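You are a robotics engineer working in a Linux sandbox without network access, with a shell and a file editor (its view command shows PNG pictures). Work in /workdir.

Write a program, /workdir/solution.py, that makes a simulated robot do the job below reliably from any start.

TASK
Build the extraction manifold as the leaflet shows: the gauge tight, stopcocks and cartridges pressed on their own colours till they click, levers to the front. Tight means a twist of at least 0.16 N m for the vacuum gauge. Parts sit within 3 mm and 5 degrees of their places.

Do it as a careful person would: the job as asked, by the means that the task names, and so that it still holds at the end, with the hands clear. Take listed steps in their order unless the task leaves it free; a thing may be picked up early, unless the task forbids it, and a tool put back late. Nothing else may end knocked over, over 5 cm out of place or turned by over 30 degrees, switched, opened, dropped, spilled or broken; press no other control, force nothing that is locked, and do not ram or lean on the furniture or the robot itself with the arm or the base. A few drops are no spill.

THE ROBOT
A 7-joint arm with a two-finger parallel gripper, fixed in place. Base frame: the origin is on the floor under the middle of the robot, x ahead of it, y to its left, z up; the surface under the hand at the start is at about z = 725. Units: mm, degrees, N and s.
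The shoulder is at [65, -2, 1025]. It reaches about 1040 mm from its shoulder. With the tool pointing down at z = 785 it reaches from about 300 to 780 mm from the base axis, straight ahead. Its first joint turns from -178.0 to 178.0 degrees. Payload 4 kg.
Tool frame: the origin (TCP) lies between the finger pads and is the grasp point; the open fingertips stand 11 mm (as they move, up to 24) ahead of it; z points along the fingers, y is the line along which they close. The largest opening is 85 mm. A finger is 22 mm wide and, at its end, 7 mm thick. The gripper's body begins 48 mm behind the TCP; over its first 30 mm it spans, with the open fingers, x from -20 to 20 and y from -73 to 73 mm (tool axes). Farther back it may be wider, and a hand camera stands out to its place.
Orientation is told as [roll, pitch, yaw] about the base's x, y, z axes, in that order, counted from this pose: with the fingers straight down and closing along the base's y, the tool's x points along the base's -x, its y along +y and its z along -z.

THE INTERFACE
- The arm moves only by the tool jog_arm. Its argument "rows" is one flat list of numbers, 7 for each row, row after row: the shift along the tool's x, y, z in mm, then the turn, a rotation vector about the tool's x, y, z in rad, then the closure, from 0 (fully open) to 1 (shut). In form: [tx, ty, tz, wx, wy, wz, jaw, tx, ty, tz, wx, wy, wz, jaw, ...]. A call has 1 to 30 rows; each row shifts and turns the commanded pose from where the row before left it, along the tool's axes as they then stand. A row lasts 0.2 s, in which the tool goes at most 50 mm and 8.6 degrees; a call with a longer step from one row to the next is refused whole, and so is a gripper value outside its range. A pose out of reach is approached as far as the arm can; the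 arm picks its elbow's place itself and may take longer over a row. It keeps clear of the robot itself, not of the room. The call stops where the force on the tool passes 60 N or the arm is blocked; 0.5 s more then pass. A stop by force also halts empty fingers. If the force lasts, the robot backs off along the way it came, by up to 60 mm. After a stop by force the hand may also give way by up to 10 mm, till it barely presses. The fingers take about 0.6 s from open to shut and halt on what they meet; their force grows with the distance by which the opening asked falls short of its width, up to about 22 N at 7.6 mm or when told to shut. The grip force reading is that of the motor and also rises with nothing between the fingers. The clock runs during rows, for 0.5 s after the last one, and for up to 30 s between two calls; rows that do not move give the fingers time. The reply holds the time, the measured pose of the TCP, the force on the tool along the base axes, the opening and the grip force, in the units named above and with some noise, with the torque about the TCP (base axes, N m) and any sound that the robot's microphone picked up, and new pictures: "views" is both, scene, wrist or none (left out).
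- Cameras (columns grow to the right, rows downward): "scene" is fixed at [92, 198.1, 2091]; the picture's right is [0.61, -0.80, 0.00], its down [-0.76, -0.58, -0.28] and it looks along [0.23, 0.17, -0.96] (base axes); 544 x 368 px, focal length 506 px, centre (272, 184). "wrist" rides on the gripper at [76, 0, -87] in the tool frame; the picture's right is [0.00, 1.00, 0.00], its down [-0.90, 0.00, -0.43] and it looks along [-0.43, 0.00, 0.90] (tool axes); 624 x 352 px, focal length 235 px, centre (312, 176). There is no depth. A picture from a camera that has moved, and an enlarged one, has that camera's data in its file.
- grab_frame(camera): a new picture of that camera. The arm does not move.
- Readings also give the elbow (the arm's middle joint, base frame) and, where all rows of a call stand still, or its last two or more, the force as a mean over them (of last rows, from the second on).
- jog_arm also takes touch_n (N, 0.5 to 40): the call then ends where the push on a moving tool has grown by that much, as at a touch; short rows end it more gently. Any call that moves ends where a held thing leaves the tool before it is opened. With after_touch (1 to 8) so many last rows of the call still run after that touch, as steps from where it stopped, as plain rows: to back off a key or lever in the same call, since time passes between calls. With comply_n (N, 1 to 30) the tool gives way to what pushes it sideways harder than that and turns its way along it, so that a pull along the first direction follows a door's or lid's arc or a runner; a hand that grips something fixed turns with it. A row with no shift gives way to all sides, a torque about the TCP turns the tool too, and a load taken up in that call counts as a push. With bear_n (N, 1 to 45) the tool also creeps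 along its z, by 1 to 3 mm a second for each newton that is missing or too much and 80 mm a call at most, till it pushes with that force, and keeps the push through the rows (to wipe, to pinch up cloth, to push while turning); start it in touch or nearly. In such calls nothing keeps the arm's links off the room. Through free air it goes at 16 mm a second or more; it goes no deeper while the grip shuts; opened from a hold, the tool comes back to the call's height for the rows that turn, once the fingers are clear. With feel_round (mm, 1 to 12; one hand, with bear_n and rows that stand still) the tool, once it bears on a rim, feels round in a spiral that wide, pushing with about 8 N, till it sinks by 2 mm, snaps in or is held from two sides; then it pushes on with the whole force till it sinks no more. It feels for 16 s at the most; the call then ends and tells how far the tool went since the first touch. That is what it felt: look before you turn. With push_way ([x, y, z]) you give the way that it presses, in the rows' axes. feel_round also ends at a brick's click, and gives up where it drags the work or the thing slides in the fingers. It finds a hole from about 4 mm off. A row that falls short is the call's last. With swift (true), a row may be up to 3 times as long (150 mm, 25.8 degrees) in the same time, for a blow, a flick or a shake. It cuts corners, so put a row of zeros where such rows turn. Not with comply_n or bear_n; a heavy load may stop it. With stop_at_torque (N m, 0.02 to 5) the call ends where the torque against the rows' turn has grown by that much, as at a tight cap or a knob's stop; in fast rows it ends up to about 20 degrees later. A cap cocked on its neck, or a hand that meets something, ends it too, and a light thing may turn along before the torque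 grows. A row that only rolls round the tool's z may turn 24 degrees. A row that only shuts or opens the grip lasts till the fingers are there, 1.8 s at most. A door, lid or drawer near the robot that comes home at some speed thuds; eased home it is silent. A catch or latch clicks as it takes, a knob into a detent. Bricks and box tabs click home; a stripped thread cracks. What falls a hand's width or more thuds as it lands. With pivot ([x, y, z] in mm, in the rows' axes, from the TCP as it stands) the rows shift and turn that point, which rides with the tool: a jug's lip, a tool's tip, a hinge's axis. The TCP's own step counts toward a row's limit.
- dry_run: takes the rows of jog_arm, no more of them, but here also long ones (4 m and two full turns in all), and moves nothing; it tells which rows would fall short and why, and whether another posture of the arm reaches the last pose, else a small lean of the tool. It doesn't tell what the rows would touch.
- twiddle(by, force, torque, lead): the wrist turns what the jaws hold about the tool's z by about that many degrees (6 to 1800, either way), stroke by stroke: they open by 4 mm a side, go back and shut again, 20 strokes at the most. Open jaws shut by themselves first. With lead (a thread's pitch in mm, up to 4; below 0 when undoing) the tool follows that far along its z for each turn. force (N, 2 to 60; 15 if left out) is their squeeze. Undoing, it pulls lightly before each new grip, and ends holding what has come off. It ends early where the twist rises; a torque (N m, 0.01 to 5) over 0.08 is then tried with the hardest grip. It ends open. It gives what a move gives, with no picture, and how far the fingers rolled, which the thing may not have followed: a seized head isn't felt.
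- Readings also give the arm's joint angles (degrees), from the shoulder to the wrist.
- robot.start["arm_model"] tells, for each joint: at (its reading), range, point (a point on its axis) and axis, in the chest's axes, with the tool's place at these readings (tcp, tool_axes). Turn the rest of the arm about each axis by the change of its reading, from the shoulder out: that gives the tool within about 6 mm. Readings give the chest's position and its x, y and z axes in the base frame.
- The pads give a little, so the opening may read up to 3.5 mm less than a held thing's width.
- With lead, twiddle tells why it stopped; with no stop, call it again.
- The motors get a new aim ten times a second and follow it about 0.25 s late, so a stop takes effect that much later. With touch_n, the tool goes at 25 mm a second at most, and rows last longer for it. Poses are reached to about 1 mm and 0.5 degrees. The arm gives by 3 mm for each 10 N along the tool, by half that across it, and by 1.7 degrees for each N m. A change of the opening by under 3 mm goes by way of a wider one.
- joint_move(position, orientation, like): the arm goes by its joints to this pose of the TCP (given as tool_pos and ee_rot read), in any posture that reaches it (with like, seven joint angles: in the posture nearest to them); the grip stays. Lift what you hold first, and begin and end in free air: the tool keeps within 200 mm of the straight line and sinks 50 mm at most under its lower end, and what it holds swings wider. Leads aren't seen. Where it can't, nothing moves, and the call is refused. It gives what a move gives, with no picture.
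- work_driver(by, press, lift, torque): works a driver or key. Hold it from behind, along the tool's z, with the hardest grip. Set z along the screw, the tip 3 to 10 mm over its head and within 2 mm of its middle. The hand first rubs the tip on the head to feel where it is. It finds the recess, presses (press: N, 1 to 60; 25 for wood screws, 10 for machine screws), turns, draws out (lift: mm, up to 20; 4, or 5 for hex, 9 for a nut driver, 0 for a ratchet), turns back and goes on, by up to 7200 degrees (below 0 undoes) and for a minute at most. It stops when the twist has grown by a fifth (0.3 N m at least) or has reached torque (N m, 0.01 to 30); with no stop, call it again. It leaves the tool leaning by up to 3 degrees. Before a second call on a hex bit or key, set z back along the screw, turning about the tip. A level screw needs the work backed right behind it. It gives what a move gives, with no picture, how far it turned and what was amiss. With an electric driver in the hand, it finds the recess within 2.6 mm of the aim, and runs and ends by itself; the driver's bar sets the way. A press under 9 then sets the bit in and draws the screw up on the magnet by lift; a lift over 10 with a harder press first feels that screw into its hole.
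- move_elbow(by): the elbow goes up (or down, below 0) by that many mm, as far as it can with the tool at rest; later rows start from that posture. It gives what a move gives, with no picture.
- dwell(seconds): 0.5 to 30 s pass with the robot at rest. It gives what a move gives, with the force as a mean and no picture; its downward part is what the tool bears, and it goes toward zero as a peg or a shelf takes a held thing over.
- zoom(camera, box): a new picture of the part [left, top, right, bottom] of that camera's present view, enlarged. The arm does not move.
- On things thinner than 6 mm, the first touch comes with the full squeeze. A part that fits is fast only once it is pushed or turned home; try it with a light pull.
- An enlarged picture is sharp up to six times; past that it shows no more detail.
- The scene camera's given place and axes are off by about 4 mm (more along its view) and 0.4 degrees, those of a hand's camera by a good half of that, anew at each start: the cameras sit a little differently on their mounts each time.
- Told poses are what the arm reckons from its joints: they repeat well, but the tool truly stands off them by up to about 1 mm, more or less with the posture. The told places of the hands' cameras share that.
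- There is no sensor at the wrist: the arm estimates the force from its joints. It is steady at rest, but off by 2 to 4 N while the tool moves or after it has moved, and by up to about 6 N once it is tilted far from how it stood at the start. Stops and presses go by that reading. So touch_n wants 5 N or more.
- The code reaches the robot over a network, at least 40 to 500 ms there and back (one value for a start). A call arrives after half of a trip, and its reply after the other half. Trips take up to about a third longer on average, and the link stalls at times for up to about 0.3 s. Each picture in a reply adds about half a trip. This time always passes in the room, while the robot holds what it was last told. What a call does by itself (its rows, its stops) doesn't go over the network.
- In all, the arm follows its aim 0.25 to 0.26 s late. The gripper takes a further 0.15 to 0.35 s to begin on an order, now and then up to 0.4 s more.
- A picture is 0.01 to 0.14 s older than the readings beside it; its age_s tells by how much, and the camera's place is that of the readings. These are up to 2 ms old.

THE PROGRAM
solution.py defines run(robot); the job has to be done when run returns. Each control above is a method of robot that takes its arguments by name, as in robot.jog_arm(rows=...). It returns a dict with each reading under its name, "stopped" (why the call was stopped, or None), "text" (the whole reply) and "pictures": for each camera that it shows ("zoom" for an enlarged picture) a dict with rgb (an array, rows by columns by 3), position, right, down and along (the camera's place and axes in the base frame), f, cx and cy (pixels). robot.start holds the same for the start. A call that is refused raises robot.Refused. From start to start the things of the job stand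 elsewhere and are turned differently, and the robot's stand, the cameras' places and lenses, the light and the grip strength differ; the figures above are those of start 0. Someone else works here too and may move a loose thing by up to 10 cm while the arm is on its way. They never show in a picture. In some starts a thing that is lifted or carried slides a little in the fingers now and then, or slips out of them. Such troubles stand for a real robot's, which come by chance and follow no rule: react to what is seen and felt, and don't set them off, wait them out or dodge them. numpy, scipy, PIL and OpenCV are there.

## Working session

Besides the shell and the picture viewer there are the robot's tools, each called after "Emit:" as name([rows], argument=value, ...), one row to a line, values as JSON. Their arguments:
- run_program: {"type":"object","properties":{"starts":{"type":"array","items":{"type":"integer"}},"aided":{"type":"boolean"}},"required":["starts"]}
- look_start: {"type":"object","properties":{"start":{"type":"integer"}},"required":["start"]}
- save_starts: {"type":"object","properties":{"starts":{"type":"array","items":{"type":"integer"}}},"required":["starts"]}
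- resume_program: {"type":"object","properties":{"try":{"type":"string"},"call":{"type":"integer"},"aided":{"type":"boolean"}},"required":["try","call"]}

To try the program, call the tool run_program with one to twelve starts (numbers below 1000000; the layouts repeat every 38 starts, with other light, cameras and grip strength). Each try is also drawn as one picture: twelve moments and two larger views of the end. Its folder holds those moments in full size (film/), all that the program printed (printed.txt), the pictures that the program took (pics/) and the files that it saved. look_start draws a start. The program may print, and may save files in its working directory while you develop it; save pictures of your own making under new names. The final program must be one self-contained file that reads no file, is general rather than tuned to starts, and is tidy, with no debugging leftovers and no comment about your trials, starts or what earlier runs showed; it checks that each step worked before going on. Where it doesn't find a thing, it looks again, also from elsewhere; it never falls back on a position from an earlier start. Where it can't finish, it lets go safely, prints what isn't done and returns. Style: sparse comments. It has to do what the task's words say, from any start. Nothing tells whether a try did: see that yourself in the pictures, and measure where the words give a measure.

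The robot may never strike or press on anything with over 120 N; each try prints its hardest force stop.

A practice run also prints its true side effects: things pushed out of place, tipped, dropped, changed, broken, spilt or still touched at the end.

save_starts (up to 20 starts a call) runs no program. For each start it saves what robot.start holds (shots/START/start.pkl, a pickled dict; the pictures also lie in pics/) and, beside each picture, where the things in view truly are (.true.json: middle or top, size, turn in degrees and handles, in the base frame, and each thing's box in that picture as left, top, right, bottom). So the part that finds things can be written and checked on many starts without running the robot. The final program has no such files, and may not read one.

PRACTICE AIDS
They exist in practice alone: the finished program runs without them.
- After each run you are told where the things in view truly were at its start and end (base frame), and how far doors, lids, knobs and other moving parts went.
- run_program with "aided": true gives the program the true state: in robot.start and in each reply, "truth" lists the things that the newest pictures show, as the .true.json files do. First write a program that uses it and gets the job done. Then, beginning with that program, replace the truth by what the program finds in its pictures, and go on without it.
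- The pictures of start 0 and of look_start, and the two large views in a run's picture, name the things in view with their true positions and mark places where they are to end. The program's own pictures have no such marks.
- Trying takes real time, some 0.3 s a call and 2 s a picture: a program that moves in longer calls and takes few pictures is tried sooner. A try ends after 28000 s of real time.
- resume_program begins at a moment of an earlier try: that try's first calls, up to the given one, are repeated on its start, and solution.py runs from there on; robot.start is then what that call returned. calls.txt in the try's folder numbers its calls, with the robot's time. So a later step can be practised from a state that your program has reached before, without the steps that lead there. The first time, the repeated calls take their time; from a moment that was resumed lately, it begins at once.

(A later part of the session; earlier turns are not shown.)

```bash
cd /workdir && cat src/a_vision.py src/b_arm.py
```

```text
"""Builds the extraction manifold: gauge, rack, tubes, lid, stopcocks, cartridges.

Lengths are in mm and angles in degrees. A pose is a 4 x 4 matrix; a part's own frame
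has its origin in the middle of its underside, with z up.
"""
import itertools
from contextlib import suppress
from functools import partial

import cv2
import numpy as np
from scipy.optimize import least_squares
from scipy.spatial.transform import Rotation

BENCH = 725.0
ROW = (-63.0, -21.0, 21.0, 63.0)
PORTS = dict(zip(("red", "yellow", "green", "blue"), ROW))


class Trouble(Exception):
    """A step did not work out."""


# ---------------------------------------------------------------- geometry

def pose(x=0.0, y=0.0, z=0.0, yaw=0.0):
    c, s = np.cos(np.radians(yaw)), np.sin(np.radians(yaw))
    return np.array([[c, -s, 0, x], [s, c, 0, y], [0, 0, 1, z], [0, 0, 0, 1]], float)


def nudge(v):
    """The pose, or poses, for a shift and a rotation vector."""
    v = np.array(v, float)
    T = np.zeros(v.shape[:-1] + (4, 4))
    T[..., :3, :3] = Rotation.from_rotvec(v[..., 3:], degrees=True).as_matrix()
    T[..., :3, 3] = v[..., :3]
    T[..., 3, 3] = 1
    return T


def difference(A, B):
    """The nudge that takes A to B, in A's axes."""
    D = inv(A) @ B
    return np.r_[D[:3, 3], Rotation.from_matrix(D[:3, :3]).as_rotvec(degrees=True)]


def inv(T):
    return np.linalg.inv(T)


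def apply(T, points):
    return np.asarray(points, float) @ T[:3, :3].T + T[:3, 3]


def raised(T, by):
    return pose(z=by) @ T


def bearing(v):
    return np.degrees(np.arctan2(v[1], v[0]))


def yaw_of(T):
    return bearing(T[:2, 0])


def tilt_of(T):
    return np.degrees(np.arccos(np.clip(T[2, 2], -1, 1)))


def wrap(angle):
    return (angle + 180) % 360 - 180


def unit(v):
    return v / (np.linalg.norm(v, axis=-1, keepdims=True) + 1e-12)


def behind(eye, points, low, high):
    """Which points a box hides from the eye."""
    way = points - eye + 1e-9
    a, b = (np.array(low) - eye) / way, (np.array(high) - eye) / way
    enter, leave = np.minimum(a, b).max(-1), np.maximum(a, b).min(-1)
    return (enter < leave) & (leave > 0) & (enter < 0.99)


# ---------------------------------------------------------------- outlines
# An outline has a row for each edge point: its place, its direction, and the mix of
# red, green and blue that is higher on its left side. It depends on where the eye is.

LIGHT = np.full(3, 1 / 3)
DARK = -LIGHT
CREAM = np.array([0.9, 0.4, -0.5])
TEAL = np.array([-1.6, 1.3, 0.3])
EITHER = np.zeros(3)
HUES = {"red": np.array([1, -0.8, -0.2]), "yellow": np.array([0.4, 0.6, -1]),
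        "green": np.array([-0.8, 1, -0.2]), "blue": np.array([-0.6, -0.4, 1])}
ABOVE = np.array([0.0, 1.0, 1e4])


def line(a, b, mix, n):
    a, b = np.array(a, float), np.array(b, float)
    t = (np.arange(n)[:, None] + 0.5) / n
    return np.hstack([a + t * (b - a), np.tile(np.r_[unit(b - a), mix], (n, 1))])


def rectangle(x, y, z, a, b, mix, gap=6.0):
    corners = np.array([(x - a, y - b, z), (x + a, y - b, z), (x + a, y + b, z), (x - a, y + b, z)])
    return np.vstack([line(p, q, mix, max(3, int(np.linalg.norm(q - p) / gap)))
                      for p, q in zip(corners, np.roll(corners, -1, 0))])


def arc(x, y, z, r, mix, n=16, middle=0.0, half=np.pi):
    t = middle + half * ((np.arange(n) + 0.5) * 2 / n - 1)
    return np.c_[x + r * np.cos(t), y + r * np.sin(t), z + 0 * t,
                 -np.sin(t), np.cos(t), 0 * t, np.tile(mix, (n, 1))]


def barrel(eye, r, low, high, mix, band=False, n=12):
    """The contour of a cylinder, or of a band round one."""
    near = np.arctan2(eye[1], eye[0])
    half = np.arccos(min(0.99, r / (np.hypot(*eye[:2]) + 1e-6)))
    left, right = (r * np.array([np.cos(a), np.sin(a)]) for a in (near + half, near - half))
    edges = [line([*left, low], [*left, high], mix, n), line([*right, high], [*right, low], mix, n)]
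    for z, sign in ((low, 1), (high, -1)):
        if band or sign * (eye[2] - z) > 0:
            edges.append(arc(0, 0, z, r, sign * mix, n, near, half))
        else:
            edges.append(arc(0, 0, z, r, -sign * mix, n, near + np.pi, np.pi - half))
    return np.vstack(edges)


def unhidden(eye, edges, *boxes):
    edges = np.vstack(edges)
    for low, high in boxes:
        edges = edges[~behind(eye, edges[:, :3], low, high)]
    return edges


def tank_outline(eye):
    plate = rectangle(33, 0, 3, 133, 44, DARK)
    return unhidden(eye, [rectangle(0, 0, 93, 96, 40, TEAL), rectangle(0, 0, 93, 90, 34, -TEAL),
                          plate[plate[:, 0] > 100], rectangle(146, 0, 41.6, 15.8, 15.8, LIGHT)],
                    ((126, -20, 3), (166, 20, 41)))


def rack_outline(eye):
    return unhidden(eye, [rectangle(0, 0, 7.5, 89.3, 33.3, DARK), rack_deck_outline(eye)],
                    ((-86, -15, 33), (86, 15, 36.5)), ((-8, -5, 37), (8, 5, 71)))


def rack_deck_outline(eye):
    return unhidden(eye, [rectangle(0, 0, 37, 86, 15, EITHER, 9)] + [arc(x, 0, 36.5, 8.5, DARK) for x in ROW],
                    ((-8, -5, 37), (8, 5, 71)))


def stand_outline(eye):
    top = unhidden(eye, [rectangle(0, 0, 26, 83.8, 21.9, CREAM)], *[((x - 8, -8, 27), (x + 8, 8, 71)) for x in ROW])
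    holes = [arc(x, 0, 26, 8, -CREAM, 8, np.arctan2(eye[1], eye[0] - x), np.pi if eye is ABOVE else 1.4)
             for x in ROW]
    return np.vstack([top] + holes)


def lid_outline(eye):
    edges = [rectangle(0, 0, 13.7, 97.7, 41.8, CREAM, 12)]
    for colour, x in PORTS.items():
        hue = HUES[colour]
        edges += [arc(x, 0, 28, 10.9, hue, 24), arc(x, 0, 28, 4.3, -hue, 8),
                  rectangle(x, -27.5, 14, 13.9, 8.4, hue)]
    return unhidden(eye, edges, ((-84, -13, 14), (84, 13, 27.5)))


def tray_outline(eye):
    top = unhidden(eye, [rectangle(0, 4, 28, 83.8, 69.8, CREAM)], ((-20, 34, 33), (20, 74, 51)))
    holes = [arc(x, 0, 28, 8, -CREAM, 8, np.arctan2(eye[1], eye[0] - x), np.pi if eye is ABOVE else 1.4)
             for x in ROW]
    return np.vstack([top] + holes)


def above(outline, z):
    def upper(eye):
        rows = outline(eye)
        return rows[rows[:, 2] > z]
    return upper


def carried(outline, T):
    """The outline of a thing that lies at T in another frame."""
    def moved(eye):
        rows = outline(apply(inv(T), eye))
        return np.c_[apply(T, rows[:, :3]), rows[:, 3:6] @ T[:3, :3].T, rows[:, 6:]]
    return moved


def gauge_outline(eye):
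    return np.vstack([arc(0, 0, 32.2, 18.1, LIGHT, 48), arc(0, 0, 32.6, 1.8, DARK, 8),
                      barrel(eye, 19.9, 16.9, 31.2, DARK)])


def tube_outline(eye):
    near = np.arctan2(eye[1], eye[0])
    label = [arc(0, 0, z, 8.05, mix, 12, near + side, 1.2)
             for z, side, mix in ((44, 0, EITHER), (58, 0, EITHER), (44, np.pi, LIGHT), (58, np.pi, DARK))]
    return np.vstack([arc(0, 0, 66, 6.8, DARK, 24), arc(0, 0, 66, 8, LIGHT, 24), barrel(eye, 8, 0, 66, EITHER)[:36]] + label)


def stopcock_outline(colour):
    def outline(eye):
        return unhidden(eye, [barrel(eye, 6.5, 8, 34, HUES[colour]), arc(0, 0, 34, 3.8, DARK),
                              arc(0, 0, 32.7, 2.5, DARK), arc(0, 0, 34, 6.5, EITHER, 10, np.arctan2(eye[1], eye[0]), 1.2)],
                        ((-2, -16, 12), (2, -11, 30)), ((-4, -12, 15), (4, -6.6, 23)))
    return outline


def cartridge_outline(colour):
    def outline(eye):
        band = unhidden(eye, [barrel(eye, 7.55, 28.5, 62, HUES[colour], True, 16)[:48]], ((-9, -9, 68), (9, 9, 70)))
        return np.vstack([band, arc(0, 0, 70, 6.3, DARK, 24), arc(0, 0, 70, 9.5, EITHER, 16)])
    return outline


# ---------------------------------------------------------------- pictures

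def white_balance(rgb):
    pixels = rgb.reshape(-1, 3).astype(np.float32) + 1
    level = pixels.mean(1)
    usable = (level >= np.median(level)) & (pixels.max(1) < 250)
    if usable.sum() < 100:
        return np.ones(3, np.float32)
    return 1 / np.median(pixels[usable] / level[usable, None], axis=0)


def sample(image, pixels, how=cv2.INTER_LINEAR):
    return cv2.remap(image, pixels.astype(np.float32), None, how, borderMode=cv2.BORDER_REPLICATE)


def slopes(image, mix, blur, floor):
    """The direction in which a mix of colours grows; it fades out where the slope is weak."""
    level = cv2.GaussianBlur(image.mean(2), (0, 0), 3 * blur) + 15
    plane = cv2.GaussianBlur(image @ np.float32(mix if np.any(mix) else LIGHT), (0, 0), blur)
    g = np.dstack([cv2.Sobel(plane, -1, 1, 0), cv2.Sobel(plane, -1, 0, 1)]) * (blur / 8 / level[..., None])
    return g / np.sqrt((g * g).sum(2, keepdims=True) + floor ** 2)


class View:
    """A picture with its camera. `mount` corrects the camera's told place."""

    def __init__(self, picture, gains, mount=np.eye(4), blinds=()):
        self.told = np.eye(4)
        axes = np.array([picture["right"], picture["down"], picture["along"]], float).T
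        self.told[:3, :3] = Rotation.from_matrix(axes).as_matrix()
        self.told[:3, 3] = picture["position"]
        self.T = self.told @ mount
        self.f = picture["f"]
        self.centre = np.array([picture["cx"], picture["cy"]]) - 0.5
        self.image = cv2.GaussianBlur(np.float32(picture["rgb"]) * np.float32(gains), (0, 0), 0.7)
        self.size = np.array(self.image.shape[1::-1])
        self.blinds = list(blinds)

    def project(self, points):
        q = (points - self.T[:3, 3]) @ self.T[:3, :3]
        return self.f * q[..., :2] / np.maximum(q[..., 2:], 1) + self.centre

    def on_plane(self, pixels, z):
        q = (np.asarray(pixels, float) - self.centre) / self.f
        rays = q @ self.T[:3, :2].T + self.T[:3, 2]
        return self.T[:3, 3] + rays * (z - self.T[2, 3]) / np.minimum(rays[..., 2:], -0.05)

    def eye(self, T):
        return apply(inv(T), self.T[:3, 3])

    def scale(self, point):
        """Pixels to the mm."""
        return self.f / max(30.0, (point - self.T[:3, 3]) @ self.T[:3, 2])

    def shows(self, points):
        pixels = self.project(points)
        seen = ((pixels > 3) & (pixels < self.size - 4)).all(-1)
        for T, low, high in self.blinds:
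            seen &= ~behind(self.eye(T), apply(inv(T), points), low, high)
        return seen

    def colours(self, points):
        return sample(self.image, self.project(points)[None])[0]

    def plan(self, corner, shape, step, z):
        """The picture as it falls on a level plane, and where it has something to show."""
        y, x = np.mgrid[:shape[0], :shape[1]] * step
        points = np.dstack([x + corner[0], y + corner[1], 0 * x + z])
        blur = 0.4 * step * self.scale(points[shape[0] // 2, shape[1] // 2])
        return sample(cv2.GaussianBlur(self.image, (0, 0), min(blur, 6)), self.project(points)), self.shows(points)

    def normals(self, points, ways):
        pixels = self.project(points)
        along = unit(self.project(points + 0.1 * ways) - pixels)
        return pixels, along, along[..., ::-1] * [1, -1]

    def edges(self, outline, T, reach):
        """For the outline's points in view, the best edge within `reach` mm."""
        rows = outline(self.eye(T))
        rows = rows[self.shows(apply(T, rows[:, :3]))]
        if len(rows) < 6:
            return np.zeros((0, 3)), *np.zeros((3, 0, 2)), 1.0
        points = apply(T, rows[:, :3])
        pixels, along, left = self.normals(points, rows[:, 3:6] @ T[:3, :3].T)
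        span = max(2.5, reach * self.scale(points.mean(0)))
        offsets = np.arange(-np.ceil(span) - 1, np.ceil(span) + 1.1, 0.5)
        across = pixels[:, None] + offsets[:, None] * left[:, None]
        profile = np.mean([sample(self.image, across + k * along[:, None], cv2.INTER_CUBIC)
                           for k in (-2, -1, 0, 1, 2)], 0)
        rise = (profile[:, 4:] - profile[:, :-4]) / (profile.mean((1, 2), keepdims=True) + 15)
        offsets = offsets[2:-2]
        mix = rows[:, None, 6:]
        rise = np.where(mix.any(2), (rise * mix).sum(2), np.abs(rise.mean(2)))
        before, at, after = rise[:, :-2], rise[:, 1:-1], rise[:, 2:]
        peak = (at >= before) & (at > after) & (at > 0.025)
        merit = peak * np.sqrt(np.abs(at)) * np.exp(-0.7 * (offsets[1:-1] / span) ** 2)
        i, j = np.arange(len(rows)), merit.argmax(1)
        found = peak[i, j]
        shift = offsets[j + 1] + 0.25 * (after - before)[i, j] / np.maximum((2 * at - before - after)[i, j], 1e-9)
        return rows[found, :3], (pixels + shift[:, None] * left)[found], left[found], left, span


def search(view, outline, z, low, high, step=3.0, yaws=range(0, 360, 4), count=4):
    """The likeliest upright poses of a thing standing at height z between two corners."""
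    rows = outline(ABOVE)
    rows = rows[::1 + len(rows) // 130]
    pad = int(np.linalg.norm(rows[:, :2], axis=1).max() / step) + 2
    w, h = (np.subtract(high, low) / step).astype(int) + 1
    plans, fields = {}, {}
    keys = [(2 * round(row[2] / 2), *row[6:]) for row in rows]
    for key in set(keys):
        if key[0] not in plans:
            plans[key[0]] = view.plan(np.subtract(low, pad * step), (h + 2 * pad, w + 2 * pad), step, z + key[0])
        image, seen = plans[key[0]]
        fields[key] = cv2.split(slopes(image, key[1:], 0.9, 0.015) * seen[..., None])
    best, best_yaw = np.full((h, w), -1, np.float32), np.zeros((h, w))
    for yaw in yaws:
        turn = pose(yaw=yaw)[:2, :2]
        places = np.round(rows[:, :2] @ turn.T / step).astype(int) + pad
        lefts = np.c_[-rows[:, 4], rows[:, 3]] @ turn.T / len(rows)
        total = np.zeros((h, w), np.float32)
        for key, (x, y), left in zip(keys, places, lefts):
            if any(key[1:]):
                for field, share in zip(fields[key], left):
                    cv2.scaleAdd(field[y:y + h, x:x + w], share, total, total)
        best_yaw[total > best] = yaw
        best = np.maximum(best, total)
    found = []
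    for _ in range(count):
        y, x = np.unravel_index(best.argmax(), best.shape)
        found.append(pose(low[0] + x * step, low[1] + y * step, z, best_yaw[y, x]))
        cv2.circle(best, (int(x), int(y)), 2, -1, -1)
    return found


def best_of(view, outline, poses, grain):
    """The pose, of many about `grain` mm apart, whose outline suits the picture best."""
    middle = poses[len(poses) // 2]
    rows = outline(view.eye(middle))
    blur = max(1.0, 0.6 * grain * view.scale(apply(middle, rows[:, :3].mean(0))))
    score = np.zeros(len(poses))
    turns = poses[:, :3, :3].transpose(0, 2, 1)
    for mix in np.unique(rows[:, 6:], axis=0):
        part = rows[(rows[:, 6:] == mix).all(1)]
        pixels, _, left = view.normals(part[:, :3] @ turns + poses[:, None, :3, 3], part[:, 3:6] @ turns)
        agree = (sample(slopes(view.image, mix, blur, 0.02), pixels) * left).sum(2) ** 3
        agree *= ((pixels > 0) & (pixels < view.size)).all(2)
        score += (agree if mix.any() else 0.6 * np.abs(agree)).sum(1)
    return poses[score.argmax()]


def fit(view, outline, T, slack, reaches=(4, 2.5, 1.5, 0.8), prior=None):
    """Lays an outline on the picture's edges. `slack` is how far each of the pose's six
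    numbers may be off the prior. Gives the pose and the share of edges that match, in the
    direction where fewest do."""
    prior = T if prior is None else prior
    slack = np.maximum(slack, 1e-3)
    probes = nudge(0.01 * np.eye(6))
    share = 0.0
    for reach in reaches:
        points, pixels, left, shown, span = view.edges(outline, T, reach)
        if len(points) < 6:
            return T, 0.0

        def misses(at):
            return ((view.project(apply(at, points)) - pixels) * left).sum(1)

        for width in np.array([0.6, 0.4, 0.25, 0.18, 0.18]) * span:
            miss = misses(T)
            J = np.stack([(misses(T @ probe) - miss) / 0.01 for probe in probes], 1)
            weight = 1 / (1 + (miss / width) ** 2) ** 2
            H = J.T @ (weight[:, None] * J) + np.diag(slack ** -2.0)
            T = T @ nudge(-np.linalg.solve(H, J.T @ (weight * miss) + difference(prior, T) / slack ** 2))
        close = max(1.0, max(0.25, 0.45 * reach) * view.scale(apply(T, points.mean(0))))
        matched = left[np.abs(misses(T)) < close]
        share = np.linalg.eigvals(np.linalg.solve(shown.T @ shown + 0.1 * np.eye(2), matched.T @ matched)).real.min()
        share *= min(1.0, len(shown) / (0.4 * len(outline(view.eye(T)))))
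    return T, share


def find_lever(view, T, span):
    """A stopcock's pose, turned to where a bar as wide as its lever stands out from both sides."""
    crest = [(-11.4, z) for z in (26, 27.5, 29)] + [(y, 30.7) for y in (-12.3, -13.1, -13.9, -14.7)]
    points = [(x + dx, y, z) for y, z in crest for x in (-2, -1, 1, 2) for dx in (-0.3, 0, 0.3)]
    turns = np.arange(-span, span + 0.1, 0.25)
    seen = np.array([view.colours(apply(T @ pose(yaw=turn), points)) for turn in turns])
    a, b, c, d = np.log(seen.reshape(len(turns), -1, 4, 3, 3).mean(3) + 15).transpose(2, 0, 1, 3)
    score = np.sqrt(np.maximum(0, ((b - a) * (c - d)).sum(2))).sum(1)
    weight = np.maximum(1e-9, score - 0.6 * score.max()) * (np.abs(turns - turns[score.argmax()]) < 4)
    return T @ pose(yaw=np.average(turns, weights=weight))


def calibrate(views, poses, outline):
    """The hand camera's true seat, and a thing's pose on the bench, from where it appears in several views."""
    T = pose(*np.mean(poses, 0)[:2, 3], BENCH, yaw_of(poses[0]))
    x = np.zeros(10)
    slack = np.array([3, 3, 3, 0.3, 0.3, 0.3, 20, 20, 0.3, 5])

    def place(x):
        for view in views:
            view.T = view.told @ nudge(x[:6])
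        return T @ pose(*x[6:])

    seen = [view.edges(outline, fit(view, outline, at, (4, 4, 4, 0.5, 0.5, 2), (2, 1.2, 0.8))[0], 0.8)
            for view, at in zip(views, poses)]

    def misses(x):
        at = place(x)
        return np.concatenate([((view.project(apply(at, points)) - pixels) * left).sum(1)
                               for view, (points, pixels, left, _, _) in zip(views, seen)])

    weight = 1.0
    for width in (3, 1.5, 1, 1):
        x = least_squares(lambda x: np.r_[0.4 * weight * misses(x), x / slack], x).x
        weight = 1 / (1 + (misses(x) / width) ** 2)
    return nudge(x[:6]), place(x), np.median(np.abs(misses(x)))


# ---------------------------------------------------------------- the arm

def fingertip(opening):
    """How far the fingertips stand ahead of the TCP."""
    return np.sqrt(57.5 ** 2 - (opening / 2 - 5.5) ** 2) - 33


def hand(point, heading, lean=0.0):
    """A tool pose. The camera is on the side `heading`, towards which the fingers lean."""
    return pose(*point, heading) @ nudge([0, 0, 0, 0, -lean, 0]) @ nudge([0, 0, 0, 180, 0, 0])


def heading_of(tool):
    return bearing(tool[:2, 1]) + 90


def between(A, B, share):
    return A @ nudge(share * difference(A, B))


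class Slipped(Trouble):
    """The held part has left the fingers."""


class Arm:
    def __init__(self, robot):
        self.robot = robot
        self.jaw = 0.0
        self.holding = False
        self.clicks = 0
        self.read(robot.start)
        self.aim = self.now
        model = robot.start["arm_model"]
        points = np.array(model["point"]) + robot.start["chest position"]
        self.shoulder = np.r_[points[0, :2], points[1, 2]]
        self.upper = np.linalg.norm(points[3] - points[1])
        self.fore = np.linalg.norm(points[5] - points[3])
        self.length = np.linalg.norm(np.subtract(model["tcp"], model["point"][5]))

    def read(self, reply):
        self.now = pose(*reply["tool_pos"])
        self.now[:3, :3] = Rotation.from_euler("xyz", reply["ee_rot"], degrees=True).as_matrix() * [-1, 1, -1]
        self.width = reply["gripper_width"]
        self.force = np.array(reply.get("mean force", reply["force"]))
        self.moment = np.array(reply["moment"])
        self.joints = reply["joint angles"]
        self.stopped = reply["stopped"]
        heard = "".join(line for line in reply["text"].splitlines() if line.startswith("heard"))
        self.clicks += "snap" in heard or "click" in heard

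    def call(self, control, **arguments):
        try:
            self.read(getattr(self.robot, control)(**arguments))
        except self.robot.Refused as refusal:
            raise Trouble(f"the arm refused a move: {refusal}") from None

    def wrist(self, tool):
        return tool[:3, 3] - self.length * tool[:3, 2] - self.shoulder

    def wind(self, tool):
        """About the last joint's angle: 0 with the camera on the side away from the shoulder."""
        return wrap(heading_of(tool) - bearing(self.wrist(tool)))

    def spare(self, tool):
        """About how much reach is left at a pose; below 0 it can't be taken."""
        wrist = self.wrist(tool)
        far = np.linalg.norm(wrist)
        bend = np.arccos(np.clip((far ** 2 + self.fore ** 2 - self.upper ** 2) / (2 * far * self.fore), -1, 1))
        rise = np.arcsin(wrist[2] / far) - bend
        forearm = np.r_[np.cos(rise) * unit(wrist[:2]), np.sin(rise)]
        fold = np.degrees(np.arccos(np.clip(forearm @ tool[:3, 2], -1, 1)))
        return min(self.upper + self.fore - 2 - far, far - 280, 4 * (114 - fold))

    def strain(self, tool):
        """How awkward a pose is; infinite where it can't be taken."""
        spare, wind = self.spare(tool), abs(self.wind(tool))
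        if spare < 0 or wind > 162 + 2.6 * np.sqrt(spare):
            return np.inf
        return max(0.0, 18 - spare) ** 2 / 12 + max(0.0, wind - 130) ** 2 / 150

    def reachable(self, tool, spare=8.0):
        """The pose, leaning outward as far as it takes to reach it."""
        axis = np.cross(unit(np.r_[self.wrist(tool)[:2], 0]), [0, 0, 1])
        for lean in range(60):
            leant = tool @ nudge(np.r_[0, 0, 0, lean * axis @ tool[:3, :3]])
            if self.spare(leant) >= spare:
                return leant
        return tool

    def follow(self, path, rest=2, **options):
        """Runs through poses, one to a row. Tells whether it got to the end."""
        path = list(path) + [path[-1]] * rest
        for first in range(0, len(path), 30):
            rows = []
            for T in path[first:first + 30]:
                step = difference(self.aim, T)
                rows += [*step[:3], *np.radians(step[3:]), self.jaw]
                self.aim = T
            self.call("jog_arm", rows=[round(float(x), 6) for x in rows], **options)
            miss = difference(self.aim, self.now)
            short = bool(self.stopped) or np.linalg.norm(miss[:3]) > 6 or np.linalg.norm(miss[3:]) > 2.5
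            if "row's line" in (self.stopped or ""):
                self.aim = raised(self.aim, self.now[2, 3] - self.aim[2, 3])
            elif short or "feel_round" in options:
                self.aim = self.now
            if self.holding and (self.width < 3 or "left" in (self.stopped or "")):
                self.holding = False
                raise Slipped("it slipped out of the fingers")
            if short:
                return False
        if not options:
            self.aim = between(self.aim, self.now, 0.25)
        return True

    def straight(self, A, B, step, turn=8.0):
        way = difference(A, B)
        n = int(max(np.linalg.norm(way[:3]) / step, np.linalg.norm(way[3:]) / turn)) + 1
        return [between(A, B, (i + 1) / n) for i in range(n)]

    def go(self, tool, step=30.0, rest=2, **options):
        return self.follow(self.straight(self.aim, tool, step), rest, **options)

    def align(self, tool, point, within=0.3, tries=4):
        """Goes to a pose and corrects, till a point that rides with the tool is over its place."""
        self.go(tool, 2.0)
        for _ in range(tries):
            miss = apply(self.now, point) - apply(tool, point)
            if np.hypot(*miss[:2]) < within and abs(miss[2]) < 1 and abs(wrap(heading_of(self.now) - heading_of(tool))) < 0.6 * within:
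                break
            self.aim = between(self.aim, self.now, 0.7)
            self.follow([between(self.aim, tool, 0.5), tool])

    def route(self, tool, height):
        """Up to a height, across and down, turning the way that the wrist allows."""
        start = self.aim
        wind = self.joints[6] + wrap(self.wind(start) - self.joints[6])
        turn = self.wind(tool) - wind + wrap(bearing(self.wrist(tool)) - bearing(self.wrist(start)))
        A, B = (raised(T, max(0.0, height - T[2, 3])) for T in (start, tool))
        level = pose(*B[:3, 3], -turn) @ pose(*-B[:3, 3]) @ B
        n = int(max(np.linalg.norm(B[:3, 3] - A[:3, 3]) / 10, abs(turn) / 2)) + 2
        across = []
        for share in np.linspace(0, 1, n):
            T = between(A, level, share)
            out = T[:2, 3] - self.shoulder[:2]
            place = self.shoulder[:2] + unit(out) * max(np.linalg.norm(out), 340)
            across.append(pose(*place, T[2, 3], share * turn) @ pose(*-T[:3, 3]) @ T)
        spare = min(8.0, max(0.0, min(self.spare(start), self.spare(tool))))
        fine = [self.reachable(T, spare) for T in self.straight(start, A, 10) + across + self.straight(B, tool, 10)]
        corners = {len(self.straight(start, A, 10)), len(fine) - len(self.straight(B, tool, 10)) - 1}
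        path, last = [], start
        for i, (T, ahead) in enumerate(zip(fine, fine[1:] + [None])):
            way = np.full(6, np.inf) if ahead is None or i in corners else difference(last, ahead)
            if np.linalg.norm(way[:3]) > 44 or np.linalg.norm(way[3:]) > 8.3:
                path += self.straight(last, T, 45, 8.4)
                last = T
        return path

    def travel(self, tool, height):
        for attempt in range(3):
            if self.follow(self.route(tool, height)):
                return
            if np.linalg.norm(self.force) > 25 or "force" in (self.stopped or ""):
                raise Trouble("the hand met something on its way")
            self.call("move_elbow", by=200)
            if attempt:
                self.go(self.reachable(raised(self.now, max(0.0, height + 70 - self.now[2, 3]))))
                over = self.reachable(raised(tool, max(0.0, height + 70 - tool[2, 3])))
                angles = Rotation.from_matrix(over[:3, :3] * [-1, 1, -1]).as_euler("xyz", degrees=True)
                like = [bearing(self.wrist(over)), 45, 0, 70, 0, 65, np.clip(self.wind(over), -170, 170)]
                self.call("joint_move", position=over[:3, 3].tolist(), orientation=angles.tolist(),
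                          like=[float(x) for x in like])
            self.aim = self.now
        raise Trouble("the arm can't get there")

    def grip(self, opening):
        self.holding = False
        self.jaw = float(np.clip(1 - opening / 85, 0, 1))
        self.call("jog_arm", rows=[0, 0, 0, 0, 0, 0, self.jaw] * 2)

    def press(self, force, rows=6, **options):
        """Bears straight down."""
        down = (-self.aim[2, :3]).tolist()
        self.follow([self.aim] * rows, 0, bear_n=force, push_way=down, **options)


# ---------------------------------------------------------------- the cameras

class Eyes:
    def __init__(self, robot, arm):
        self.robot, self.arm = robot, arm
        pictures = robot.start["pictures"]
        self.gains = {name: white_balance(pictures[name]["rgb"]) for name in ("scene", "wrist")}
        self.whole = {name: View(pictures[name], self.gains[name]) for name in ("scene", "wrist")}
        self.seat = inv(arm.now) @ self.whole["wrist"].told
        self.mount = np.eye(4)

    def look(self, camera, points=None, margin=10.0):
        """A new picture, enlarged round some points."""
        whole = self.whole[camera]
        if camera == "wrist":
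            whole.T = self.arm.now @ self.seat @ self.mount
        if points is None:
            picture = self.robot.grab_frame(camera=camera)["pictures"][camera]
        else:
            pixels = np.clip(whole.project(points), 0, whole.size)
            extent = np.ptp(pixels, axis=0) + 2 * margin * whole.scale(points.mean(0))
            size = whole.size * np.clip((extent / whole.size).max(), 1 / 6, 1)
            corner = np.clip((pixels.min(0) + pixels.max(0) - size) / 2, 0, whole.size - size)
            box = np.r_[corner, np.minimum(corner + size, whole.size)]
            picture = self.robot.zoom(camera=camera, box=box.tolist())["pictures"]["zoom"]
        view = View(picture, self.gains[camera])
        if camera == "wrist":
            view.told[:3, 3] = (self.arm.now @ self.seat)[:3, 3]
            view.T = view.told @ self.mount
            view.blinds = self.fingers()
        return view

    def fingers(self):
        half, tip = self.arm.width / 2 + 0.6, fingertip(self.arm.width)
        boxes = [((-11, half, tip - 38), (11, half + 7.5, tip)),
                 ((-9, half + 5, tip - 45), (9, half + 16, tip - 9)),
                 ((-20, half + 3, -60), (20, 75, tip - 36))]
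        return [(self.arm.now @ pose(yaw=side), *box) for side in (0, 180) for box in boxes] + [
            (self.arm.now, (-32, -40, -90), (32, 40, -50))]
```

```bash
cd /workdir && cat dev.py mk.py ed.py lg.sh fm.py; ls runs
```

```text
# ======== DEV
import time, sys, pickle, base64, traceback, os, io
exec(DEVV)
LOG=open('log.txt','w'); N=[0]; NP=[0]; NV=[0]; TRUTH={}; FITS=open('fits.pkl','wb'); JOB=[None]
def log(*a): print(' '.join(' '.join(str(x) for x in a).split()).replace('[ ','['),file=LOG,flush=True)
def caller(k=2,n=3):
    f=sys._getframe(k);o=[]
    while f and len(o)<n:
        if f.f_code.co_name not in('call','follow','<lambda>','<listcomp>','w','go','g','hook'): o.append(f.f_code.co_name)
        f=f.f_back
    return '<'.join(o)
def six(T): return np.r_[T[:3,3],yaw_of(T),tilt_of(T)].round(1)
class Spy:
    def __init__(s,r): s.r=r; s.start=r.start; s.Refused=r.Refused
    def __getattr__(s,name):
        def w(**k):
            try: r=getattr(s.r,name)(**k)
            except s.Refused as e: log('REFUSED',name,e); raise
            N[0]+=1
            if 'truth' in r: TRUTH['l']=r['truth']
            if 'tool_pos' in r:
                known=('clock','tool_pos','ee_rot','force','mean force','moment','gripper_width','grip_force','joint angles','elbow','joints allow','chest')
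                extra=' | '.join('TOUCH' if 'changed by as much' in l else 'TORQUE' if 'torque grew' in l else l[:220] for l in r['text'].split('\n') if not l.startswith(known))
                o=','.join(f'{a[:5]}={b}' for a,b in k.items() if a not in('rows','push_way'))
                j=r['joint angles']
                log(f"#{N[0]} {r['clock']} {name if name!='jog_arm' else len(k['rows'])//7} {caller(2,2)} {o} {r['tool_pos']} {r['ee_rot']} F{r['force']} M{r['moment'][2]} w{r['gripper_width']} j{j[2]:.0f},{j[3]:.0f},{j[6]:.0f} {'>> '+extra if extra else ''}".replace(', ',','))
            return r
        return w
_vi=View.__init__
def hook(s,picture,gains,*a,**k): _vi(s,picture,gains,*a,**k); s.raw=picture['rgb']; s.gains=gains; s.id=None
View.__init__=hook
def keep(view):
    if view.id is None:
        NV[0]+=1; view.id=NV[0]; a=JOB[0].arm
        pickle.dump(('view',view.id,dict(png=cv2.imencode('.png',np.uint8(view.raw))[1],gains=view.gains,T=view.T,told=view.told,f=view.f,centre=view.centre,size=view.size,blinds=view.blinds,now=a.now,width=a.width,truth=TRUTH.get('l'),call=N[0])),FITS)
    return view.id
_fit=fit
def fit(view,outline,T,slack,*a,**k):
    Q,s=_fit(view,outline,T,slack,*a,**k); NP[0]+=1; nm=outline.__qualname__.split(".")[0].replace('_outline','')
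    log(f'fit{NP[0]} {nm} {caller(2,2)} s{s:.2f} d{difference(T,Q).round(1)+0} -> {six(Q)}')
    pickle.dump(('fit',NP[0],dict(view=keep(view),name=nm,by=caller(2,2),step=TRUTH.get('step'),T=T,Q=Q,s=s,pts=outline(view.eye(Q))[:,:3])),FITS); FITS.flush()
    return Q,s
def truth_of(name):
    return [(t['centre'],t['yaw'],t['tilt'],t['foot_top_z']) for t in TRUTH.get('l',[]) if t['name'].endswith(name.rstrip(' 1234'))]
def mid(part,T): return apply(T,(part.corners.min(0)+part.corners.max(0))/2)
_ch=Handler.check_hold
def hook(self,*a,**k):
    h=self.held.copy(); r=_ch(self,*a,**k); T=self.arm.now@self.held; c=mid(self.part,T)
    t=truth_of(self.part.name); t=min(t,key=lambda t:np.linalg.norm(t[0]-c)) if t else None
    d=difference(np.eye(4),self.held@inv(h)).round(1)+0
    log('HOLD',self.part.name,f'SLID {d}' if d.any() else '','tilt %.1f'%tilt_of(T),*(('err',(c-t[0]).round(1),'yaw %.1f'%wrap(yaw_of(T)-t[1]),'true tilt',t[2]) if t else ())); return r
Handler.check_hold=hook
_steps=Job.steps
def state(job):
    d={k:v for k,v in vars(job).items() if k not in('arm','eyes','first_hold')}
    return d,job.eyes.mount,job.eyes.seat,job.eyes.gains,job.arm.jaw,job.arm.aim,job.arm.holding
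ALL={p.name:p for p in [GAUGE,*LARGE,*TUBES,*STOPCOCKS.values(),*CARTRIDGES.values()]}
class Pk(pickle.Pickler):
    def persistent_id(s,o): return o.name if isinstance(o,Thing) else None
class Up(pickle.Unpickler):
    def persistent_load(s,i): return ALL[i]
def steps(self):
    out=[]; L=_steps(self); JOB[0]=self
    if STATE:
        name,N[0],(d,self.eyes.mount,self.eyes.seat,self.eyes.gains,self.arm.jaw,self.arm.aim,self.arm.holding)=Up(io.BytesIO(base64.b64decode(STATE))).load()
        N[0]=(CALL or N[0])+3
        if AT: name=AT; self.arm.aim=self.arm.now; self.arm.jaw=1-self.arm.width/85
        vars(self).update(d); L=L[[n for n,_ in L].index(name):]
    if UNTIL: L=L[:[n for n,_ in L].index(UNTIL)+1]
    L=[(n,f) for n,f in L if not any(s and s in n for s in SKIP.split(','))]
    for name,f in L:
        def g(name=name,f=f):
            log(f'=== {name} at call {N[0]} real {time.time()-T0:.0f}'); TRUTH['step']=name
            with open(f'state_{N[0]}.pkl','wb') as o: Pk(o).dump((name,N[0],state(self)))
            try: return f()
            except Exception as e:
                log('!!!',name,repr(e),[(x.name,x.lineno) for x in traceback.extract_tb(e.__traceback__)[1:]]); log('TRUTH',truth_of(name)); raise
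        out.append((name,g))
    return out
Job.steps=steps
_run=run; T0=time.time()
def run(robot):
    s=Spy(robot)
    if STATE:
        s.start=dict(robot.dwell(seconds=.5)); s.start['arm_model']=ARM
        s.start['pictures']={c:robot.grab_frame(camera=c)['pictures'][c] for c in('scene','wrist')}
    try: _run(s)
    finally: log(f'END real {time.time()-T0:.0f}')
import sys,base64,pickle,glob,argparse
p=argparse.ArgumentParser();p.add_argument('--state');p.add_argument('--until');p.add_argument('--final',action='store_true');p.add_argument('--nopics',action='store_true');p.add_argument('--extra');p.add_argument('--at');p.add_argument('--call',type=int);p.add_argument('--skip',default='');a=p.parse_args()
s=''.join(open(f).read() for f in sorted(glob.glob('src/*.py')))
if not a.final:
    st=base64.b64encode(open(a.state,'rb').read()).decode() if a.state else None
    arm=pickle.load(open('shots/0/start.pkl','rb'))['arm_model']
    s+=f"\nSTATE={st!r}\nAT={a.at!r}\nCALL={a.call!r}\nSKIP={a.skip!r}\nUNTIL={a.until!r}\nPICS={not a.nopics}\nARM={arm!r}\nDEVV={open('devv.py').read()!r}\n"+open('dev.py').read()
    if a.extra: s+=open(a.extra).read()
open('solution.py','w').write(s); compile(s,'solution.py','exec')
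V='src/a_vision.py';A='src/b_arm.py';J='src/c_job.py'
def sub(f,a,b,n=1):
    s=open(f).read(); assert a in s,(f,a); open(f,'w').write(s.replace(a,b,n))
def span(f,a,b,new):
    s=open(f).read(); i=s.index(a); j=s.index(b,i) if b else len(s); open(f,'w').write(s[:i]+new+s[j:])
#!/bin/bash
# lg.sh run pattern [width]
for d in $(ls -d runs/$1*); do echo "## $d"; grep -E "$2" $d/log.txt | cut -c1-${3:-200}; done
import sys,glob,pickle
exec(open('src/a_vision.py').read()); exec(open('devv.py').read())
def records(run):
    d=sorted(glob.glob(f'runs/{run}*'))[-1]; R={'view':{},'fit':{}}
    with open(d+'/fits.pkl','rb') as f:
        while True:
            try: k,i,v=pickle.load(f)
            except (EOFError,pickle.UnpicklingError): break
            R.setdefault(k,{})[i]=v
    return R
def view_of(R,i):
    d=R['view'][i]; v=View.__new__(View); vars(v).update(d)
    v.raw=cv2.imdecode(d['png'],1); v.image=cv2.GaussianBlur(np.float32(v.raw)*np.float32(d['gains']),(0,0),0.7); return v
if __name__=='__main__':
    R=records(sys.argv[1]); ims=[]
    for n in sys.argv[4:]:
        if n[0]=='v': ims.append(overlay(view_of(R,int(n[1:])),[],float(sys.argv[3]),n)); continue
        f=R['fit'][int(n)]; v=view_of(R,f['view'])
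        ims.append(overlay(v,[(lambda e:f['pts'],f['Q'])],float(sys.argv[3]),f"{n} #{v.call} {f['by']} {f['s']:.2f}"))
    sheet(ims,int(sys.argv[2]),'tmp/m.png')
002_start0
003_start5
004_start5
005_start5
006_start5
007_start5
008_start5
009_start6
010_start6
011_start6
012_start6
013_start6
014_start0
014_start2
014_start8
015_start0
015_start1
015_start11
015_start19
015_start2
015_start5
015_start8
```

```bash
cd /workdir && ./lg.sh 015 "HOLD|!!!|LEVER" 170 | grep -v "^!!! red stopcock Trouble('not found" | head -120
```

```text
## runs/015_start0
HOLD gauge tilt 0.4 err [0.1 0.8 -0.3] yaw 0.7 true tilt 0
HOLD rack SLID [-0.8 -0.1 0.2 0. 2.1 0. ] tilt 1.8 err [-0.3 0.5 0. ] yaw -0.1 true tilt 0
HOLD tube 1 tilt 0.2 err [-0.2 0.3 -0.4] yaw 0.1 true tilt 0
HOLD tube 2 tilt 0.4 err [-0.5 0.1 -0.2] yaw 0.1 true tilt 0
HOLD tube 3 tilt 0.2 err [0.2 0.1 -0.1] yaw 0.1 true tilt 1
HOLD tube 4 tilt 0.1 err [-0.3 -0.2 1. ] yaw -9.7 true tilt 0
HOLD lid tilt 0.1 err [-0.4 -0.5 -0.3] yaw 0.3 true tilt 0
## runs/015_start1
HOLD gauge tilt 0.1 err [-0.3 -0. -0.1] yaw -0.3 true tilt 0
HOLD rack tilt 0.3 err [-0.4 -0.7 -0.3] yaw 0.0 true tilt 0
HOLD tube 1 tilt 0.2 err [0.4 -0.4 0.5] yaw 179.9 true tilt 0
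HOLD tube 2 tilt 0.4 err [0.2 -0.1 -0. ] yaw 179.9 true tilt 1
HOLD tube 3 tilt 0.2 err [0.4 0.2 -0.1] yaw 180.0 true tilt 0
HOLD tube 4 tilt 0.3 err [0.5 -0. 0.4] yaw 180.0 true tilt 0
HOLD lid tilt 0.1 err [0.3 0.5 0.2] yaw -0.5 true tilt 0
!!! red stopcock Slipped('it slipped out of the fingers') [('fit_stopcock', 1229), ('bring', 948), ('sight', 811), ('survey', 780), ('travel', 845), ('travel', 599), ('fo
!!! red stopcock Trouble("it isn't in its place") [('fit_stopcock', 1226), ('pick', 897)]
!!! red stopcock Trouble("it isn't in its place") [('fit_stopcock', 1226), ('pick', 897)]
## runs/015_start11
HOLD gauge tilt 0.1 err [0.8 0. -0.6] yaw -0.3 true tilt 0
HOLD rack tilt 0.1 err [-0.5 0.3 -0.5] yaw -180.0 true tilt 0
HOLD rack tilt 0.2 err [-0.4 -0.5 0.3] yaw -179.6 true tilt 0
HOLD tube 1 tilt 0.2 err [0.1 -0.2 0.1] yaw 0.1 true tilt 0
HOLD tube 2 tilt 0.2 err [-0.3 0.3 -0. ] yaw -0.1 true tilt 1
HOLD tube 3 tilt 0.1 err [-0.6 1.1 0.4] yaw 0.2 true tilt 0
HOLD tube 4 tilt 0.1 err [-0.4 0.4 -0.5] yaw 0.0 true tilt 0
HOLD lid tilt 0.1 err [-0.6 0.9 -0.7] yaw 0.1 true tilt 0
## runs/015_start19
HOLD gauge tilt 0.1 err [-0.4 -0.3 -0.3] yaw 0.1 true tilt 1
HOLD rack tilt 0.2 err [-0.5 -0.5 0. ] yaw -179.9 true tilt 0
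HOLD tube 1 tilt 0.0 err [-0.3 -0.3 -0.3] yaw -0.0 true tilt 0
HOLD tube 2 tilt 0.2 err [-0.7 -1. -0.3] yaw -0.0 true tilt 0
HOLD tube 3 tilt 0.4 err [-0.1 -0. 0.2] yaw 0.2 true tilt 1
HOLD tube 4 tilt 0.3 err [-0.2 -0.7 0.4] yaw 0.0 true tilt 0
HOLD lid tilt 0.1 err [-1.1 0.1 0.3] yaw -0.0 true tilt 0
## runs/015_start2
HOLD gauge tilt 0.1 err [0.6 0.6 -0.1] yaw -0.1 true tilt 1
HOLD rack tilt 0.1 err [-0.8 -0.3 0.1] yaw 0.1 true tilt 0
HOLD tube 1 tilt 0.4 err [0.4 0.1 0. ] yaw -179.9 true tilt 0
HOLD tube 2 tilt 0.1 err [0.3 0.2 -0.3] yaw 180.0 true tilt 0
HOLD tube 3 tilt 0.2 err [0.3 -0.1 -0.6] yaw 179.3 true tilt 0
HOLD tube 4 tilt 0.1 err [0.1 0.3 -0.4] yaw 179.4 true tilt 0
HOLD lid tilt 0.1 err [-0.1 0.5 -0.6] yaw 0.1 true tilt 0
## runs/015_start5
!!! gauge Trouble("it isn't in its place") [('set_gauge', 1114), ('pick', 897)]
!!! gauge Trouble("it isn't in its place") [('set_gauge', 1114), ('pick', 897)]
!!! gauge Trouble("it isn't in its place") [('set_gauge', 1114), ('pick', 897)]
## runs/015_start8
HOLD gauge tilt 1.9 err [-0.1 -0.3 0.6] yaw -0.2 true tilt 2
HOLD rack tilt 0.1 err [-2.6 0.2 0.1] yaw -0.1 true tilt 0
HOLD tube 1 tilt 0.4 err [-1.4 -0. -0.4] yaw -0.1 true tilt 0
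HOLD tube 2 tilt 0.1 err [-1.3 -0.6 -0.1] yaw 0.2 true tilt 0
HOLD tube 3 tilt 0.1 err [-0.8 -0. -0.2] yaw -0.1 true tilt 0
HOLD tube 4 tilt 0.0 err [-0.2 -0.3 -0.3] yaw 0.2 true tilt 1
HOLD lid tilt 0.1 err [-1.7 -0.6 -0.6] yaw 0.0 true tilt 0
```

```bash
cd /workdir && awk '/=== red stopcock/{f=1} f' runs/015_start1/log.txt | cut -c1-330 | head -50; echo; awk '/=== red stopcock/{f=1} f' runs/015_start0/log.txt | cut -c1-200 | head -30
```

```text
=== red stopcock at call 210 real 317
#211 377.6 16 travel<travel [496.8,124.9,834.4] [0.2,0.2,-112.0] F[0.0,0.0,-0.6] M0.2 w24.4 j-30,102,30
fit76 tray sight<pick s0.66 d[0.3 0.1 0. 0. 0. 0. ] -> [508.5 175.7 725. -37.1 0. ]
fit77 above pick<fit_stopcock s0.96 d[0.1 0.1 0. 0. 0. 0. ] -> [496.3 124.7 745. -22.2 0. ]
#214 379.5 2 pick<fit_stopcock [497.2,124.7,809.7] [0.1,0.2,-112.0] F[-0.4,0.6,0.1] M0.13 w24.4 j-28,103,28
#215 381.1 4 align<pick [497.5,124.5,807.7] [0.2,0.2,-112.0] F[-0.1,-0.7,1.2] M0.13 w24.4 j-28,103,28
#216 382.6 4 align<pick [496.3,125.2,806.5] [-0.2,-0.1,-112.0] F[-0.5,-0.2,0.0] M0.1 w24.4 j-28,102,28
#217 385.3 10 pick<fit_stopcock touch=9 [496.2,125.2,783.5] [-0.2,-0.1,-112.0] F[0.0,0.1,-0.5] M0.2 w24.4 j-27,103,27
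#218 386.9 2 grip<pick [496.3,125.2,783.7] [0.0,-0.5,-112.0] F[0.3,-0.6,-0.9] M0.12 w12.9 j-26,103,26
fit78 above pick<fit_stopcock s0.71 d[0. -0.1 0. 0. 0. 0. ] -> [496. 124.7 745. -22.1 0. ]
fit79 carried pick<fit_stopcock s0.72 d[-0.2 0. 0.1 0. 0.1 0. ] -> [496.2 125. 783.6 68. 179.6]
#220 388.4 2 pick<fit_stopcock [496.3,125.3,796.5] [0.1,-0.5,-112.0] F[-1.9,-0.7,-1.7] M-0.03 w12.9 j-27,103,27
#221 394.4 26 travel<travel [345.0,440.2,899.4] [-0.2,-0.3,43.6] F[-0.5,-0.7,-0.6] M0.19 w12.9 j-66,82,130
fit80 lid sight<bring s0.16 d[-0.2 0.4 0.6 0. 0. 0. ] -> [341.4 523. 812.5 133.5 0. ]
fit81 lid recognise<sight s0.16 d[1.4 2.2 0.6 0. 0. 1.5] -> [341.4 523. 812.5 133.5 0. ]
fit82 lid recognise<sight s0.18 d[-0.3 -1.4 0.7 0. 0. -1. ] -> [340.2 521.8 812.6 135. 0. ]
fit83 lid recognise<sight s0.24 d[1.5 0.4 0. 0. 0. -0.8] -> [340.3 521.7 811.9 135.2 0. ]
fit84 lid recognise<sight s0.20 d[0.1 -1.1 0.2 0. 0. -0.6] -> [369.8 491.8 812.1 135.4 0. ]
fit85 tank recognise<survey s0.20 d[-3. 0. 1.1 0. 0. 0.7] -> [329.4 512.2 726.1 124.7 0. ]
#226 401.3 16 travel<travel [481.0,90.0,1044.9] [-0.2,0.0,-47.9] F[-0.2,0.8,-0.4] M0.06 w12.9 j-61,84,97
fit86 tank recognise<survey s0.37 d[-2. -2.1 -11.6 0. 0. 1.5] -> [345.6 523.6 713.4 133.5 0. ]
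#229 408.1 22 travel<travel [-65.6,411.7,1044.7] [-0.2,0.0,23.6] F[0.8,-0.6,-0.3] M-0.01 w12.9 j-68,84,70
fit87 tank recognise<survey s0.17 d[-3.4 1.2 1.3 0. 0. 1.5] -> [344.1 520.3 726.3 133.5 0. ]
#232 416.2 29 travel<travel [470.2,-132.1,1044.9] [0.2,-0.1,-128.2] F[-0.3,0.4,0.2] M0.07 w12.9 j-26,85,62
fit88 tank recognise<survey s0.20 d[-2.4 -2.7 -13.4 0. 0. 1.5] -> [346.4 523.6 711.6 133.5 0. ]
#235 422.4 19 travel<travel [228.3,396.6,1044.1] [-0.2,0.2,-51.7] F[-0.1,-0.2,-0.1] M0.08 w0.0 j-56,85,41 >> heard: thud | stopped in row 19: the held thing left the tool; the commanded pose is now the measured one
!!! red stopcock Slipped('it slipped out of the fingers') [('fit_stopcock', 1229), ('bring', 948), ('sight', 811), ('survey', 780), ('travel', 845), ('travel', 599), ('follow', 547)]
TRUTH [([286.0, 390.0, 730.0], -109.0, 90, [721.0, 740.0])]
#236 423.9 2 grip<back_off [228.3,396.6,1044.2] [-0.2,0.2,-51.8] F[-0.3,-0.2,-0.1] M0.1 w12.0 j-56,85,41
#237 425.7 5 travel<travel [228.3,396.4,1049.3] [-0.2,0.1,-51.8] F[0.2,-1.2,-1.4] M-0.02 w12.0 j-56,84,41
=== red stopcock at call 237 real 356
#238 430.1 16 travel<travel [496.0,124.4,833.9] [0.0,0.0,-112.0] F[-0.2,-0.3,-0.2] M-0.01 w23.9 j-30,102,30
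fit89 tray sight<pick s0.63 d[0.1 -0.1 0. 0. 0. 0. ] -> [508.5 175.6 725. -37.1 0. ]
fit90 above pick<fit_stopcock s0.00 d[0. 0. 0. 0. 0. 0.] -> [496.2 124.6 745. -22.2 0. ]
!!! red stopcock Trouble("it isn't in its place") [('fit_stopcock', 1226), ('pick', 897)]
TRUTH [([286.0, 390.0, 730.0], -109.0, 90, [721.0, 740.0])]
#241 433.0 7 travel<travel [496.1,124.0,945.7] [0.0,0.0,-112.0] F[-0.5,-1.1,-0.9] M0.03 w23.9 j-34,93,36
=== red stopcock at call 241 real 360
#242 435.1 7 travel<travel [496.4,124.6,834.0] [0.0,0.0,-112.0] F[0.5,-0.9,-1.2] M0.25 w23.9 j-29,101,30
fit91 tray sight<pick s0.63 d[-0.1 0. 0. 0. 0. 0. ] -> [508.5 175.7 725. -37.1 0. ]
fit92 above pick<fit_stopcock s0.00 d[0. 0. 0. 0. 0. 0.] -> [496.2 124.6 745. -22.2 0. ]
!!! red stopcock Trouble("it isn't in its place") [('fit_stopcock', 1226), ('pick', 897)]
TRUTH [([286.0, 390.0, 730.0], -109.0, 90, [721.0, 740.0])]
#245 438.1 7 travel<travel [496.9,124.4,945.0] [0.0,0.0,-112.0] F[0.2,-0.8,-0.4] M0.04 w23.9 j-35,93,36
#246 439.8 5 travel<travel [497.3,124.3,950.3] [0.0,0.0,-112.0] F[-0.4,-1.6,-0.3] M0.07 w23.9 j-35,92,36
END real 363

=== red stopcock at call 222 real 339
#223 404.1 11 travel<travel [549.8,130.4,833.0] [-0.2,0.1,-114.9] F[0.6,-0.4,2.0] M0.12 w23.6 j28,92,70
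fit81 tray sight<pick s0.68 d[0.3 -0.2 0. 0. 0. -0.1] -> [565.3 180.2 725. -40.4 0. ]
fit82 above pick<fit_stopcock s1.00 d[0.1 0. 0. 0. 0. 0. ] -> [550.3 129.9 745. -25.1 0. ]
#226 405.9 2 pick<fit_stopcock [550.6,130.2,809.5] [-0.2,0.1,-114.9] F[0.7,-1.4,0.6] M0.06 w23.6 j28,93,71
#227 407.5 4 align<pick [550.8,130.4,806.7] [-0.2,0.1,-114.9] F[1.1,-1.6,0.4] M0.06 w23.6 j28,93,71
#228 409.0 4 align<pick [550.6,130.5,806.0] [0.3,-0.2,-114.9] F[0.9,-2.1,-0.4] M0.08 w23.6 j28,93,71
#229 411.8 10 pick<fit_stopcock touch=9 [550.7,130.2,784.6] [0.3,-0.2,-114.9] F[-1.3,-1.4,0.4] M0.15 w23.6 j26,94,72
#230 413.3 2 grip<pick [550.7,130.3,784.8] [0.2,-0.2,-114.9] F[-1.5,-1.0,0.8] M0.07 w13.2 j26,94,72
fit83 above pick<fit_stopcock s0.62 d[0.7 -0.1 0. 0. 0. 0. ] -> [551.1 129.4 745. -25. 0. ]
fit84 carried pick<fit_stopcock s0.56 d[2.6 0.3 -3.1 0. -1.6 0. ] -> [552.1 132.5 787.9 65.1 178.2]
#232 414.8 2 pick<fit_stopcock [550.7,130.1,797.1] [0.3,-0.1,-114.9] F[-0.4,-1.9,-0.4] M-0.07 w13.2 j27,93,71
#233 418.7 16 travel<travel [371.6,332.3,901.4] [0.5,-0.4,-38.2] F[1.2,-0.2,1.0] M-0.09 w12.8 j10,98,100
fit85 lid sight<bring s0.13 d[0.5 -0.2 0. 0. 0. 0.1] -> [454.8 347.2 811.8 51.8 0. ]
fit86 lid recognise<sight s0.07 d[0.8 0.6 0.9 0. 0. 1. ] -> [456.8 345.4 812.8 57. 0. ]
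fit87 lid recognise<sight s0.10 d[-1. -0.9 0.8 0. 0. -0.6] -> [452.3 348.1 812.7 63.4 0. ]
fit88 lid recognise<sight s0.14 d[0.7 -0.5 0.6 0. 0. 1.6] -> [457.7 344.7 812.5 57.6 0. ]
fit89 lid recognise<sight s0.15 d[-2.1 -1.2 0.3 0. 0. -0.7] -> [452. 347. 812.2 63.3 0. ]
fit90 tank recognise<survey s0.08 d[-0.4 1.2 -0.8 0. 0. -0.1] -> [386.2 963.3 724.2 139.9 0. ]
#238 425.5 15 travel<travel [488.5,-26.7,1044.3] [-0.2,0.1,-83.8] F[-0.5,0.1,0.2] M-0.14 w12.8 j30,87,109
fit91 tank recognise<survey s0.16 d[-0.8 -0.4 -1.6 0. 0. 1.2] -> [455.4 366.6 723.4 45.2 0. ]
#241 432.2 22 travel<travel [50.6,431.1,1043.6] [0.1,0.2,20.2] F[-0.6,-1.1,1.1] M-0.04 w12.8 j-17,86,104
fit92 tank recognise<survey s0.17 d[-1.3 -1.8 0.2 0. 0. 0.4] -> [459.3 362.3 725.2 48.4 0. ]
#244 440.4 29 travel<travel [417.4,-237.5,1044.5] [0.2,-0.1,-109.5] F[0.1,-1.5,0.1] M0.11 w12.8 j46,88,119
fit93 tank recognise<survey s0.17 d[-1.4 -1. 0.1 0. 0. 0.2] -> [458.6 362.7 725.1 48.2 0. ]
#247 446.6 19 travel<travel [329.2,336.6,1045.2] [0.1,-0.1,-9.7] F[0.1,-1.0,1.7] M-0.09 w12.8 j3,86,120
fit94 tank recognise<survey s0.08 d[-1. 2.4 1.5 0. 0. -0.1] -> [386. 962. 726.5 139.9 0. ]
!!! red stopcock Trouble('not found: tank') [('fit_stopcock', 1229), ('bring', 948), ('sight', 811), ('survey', 789)]
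TRUTH [([333.0, 334.0, 1025.0], 66.0, 2, [1008.0, 1043.0])]
#250 450.0 5 travel<travel [330.0,337.0,1049.9] [0.1,-0.1,-9.8] F[0.0,-0.9,1.6] M0.08 w12.8 j3,85,120
```

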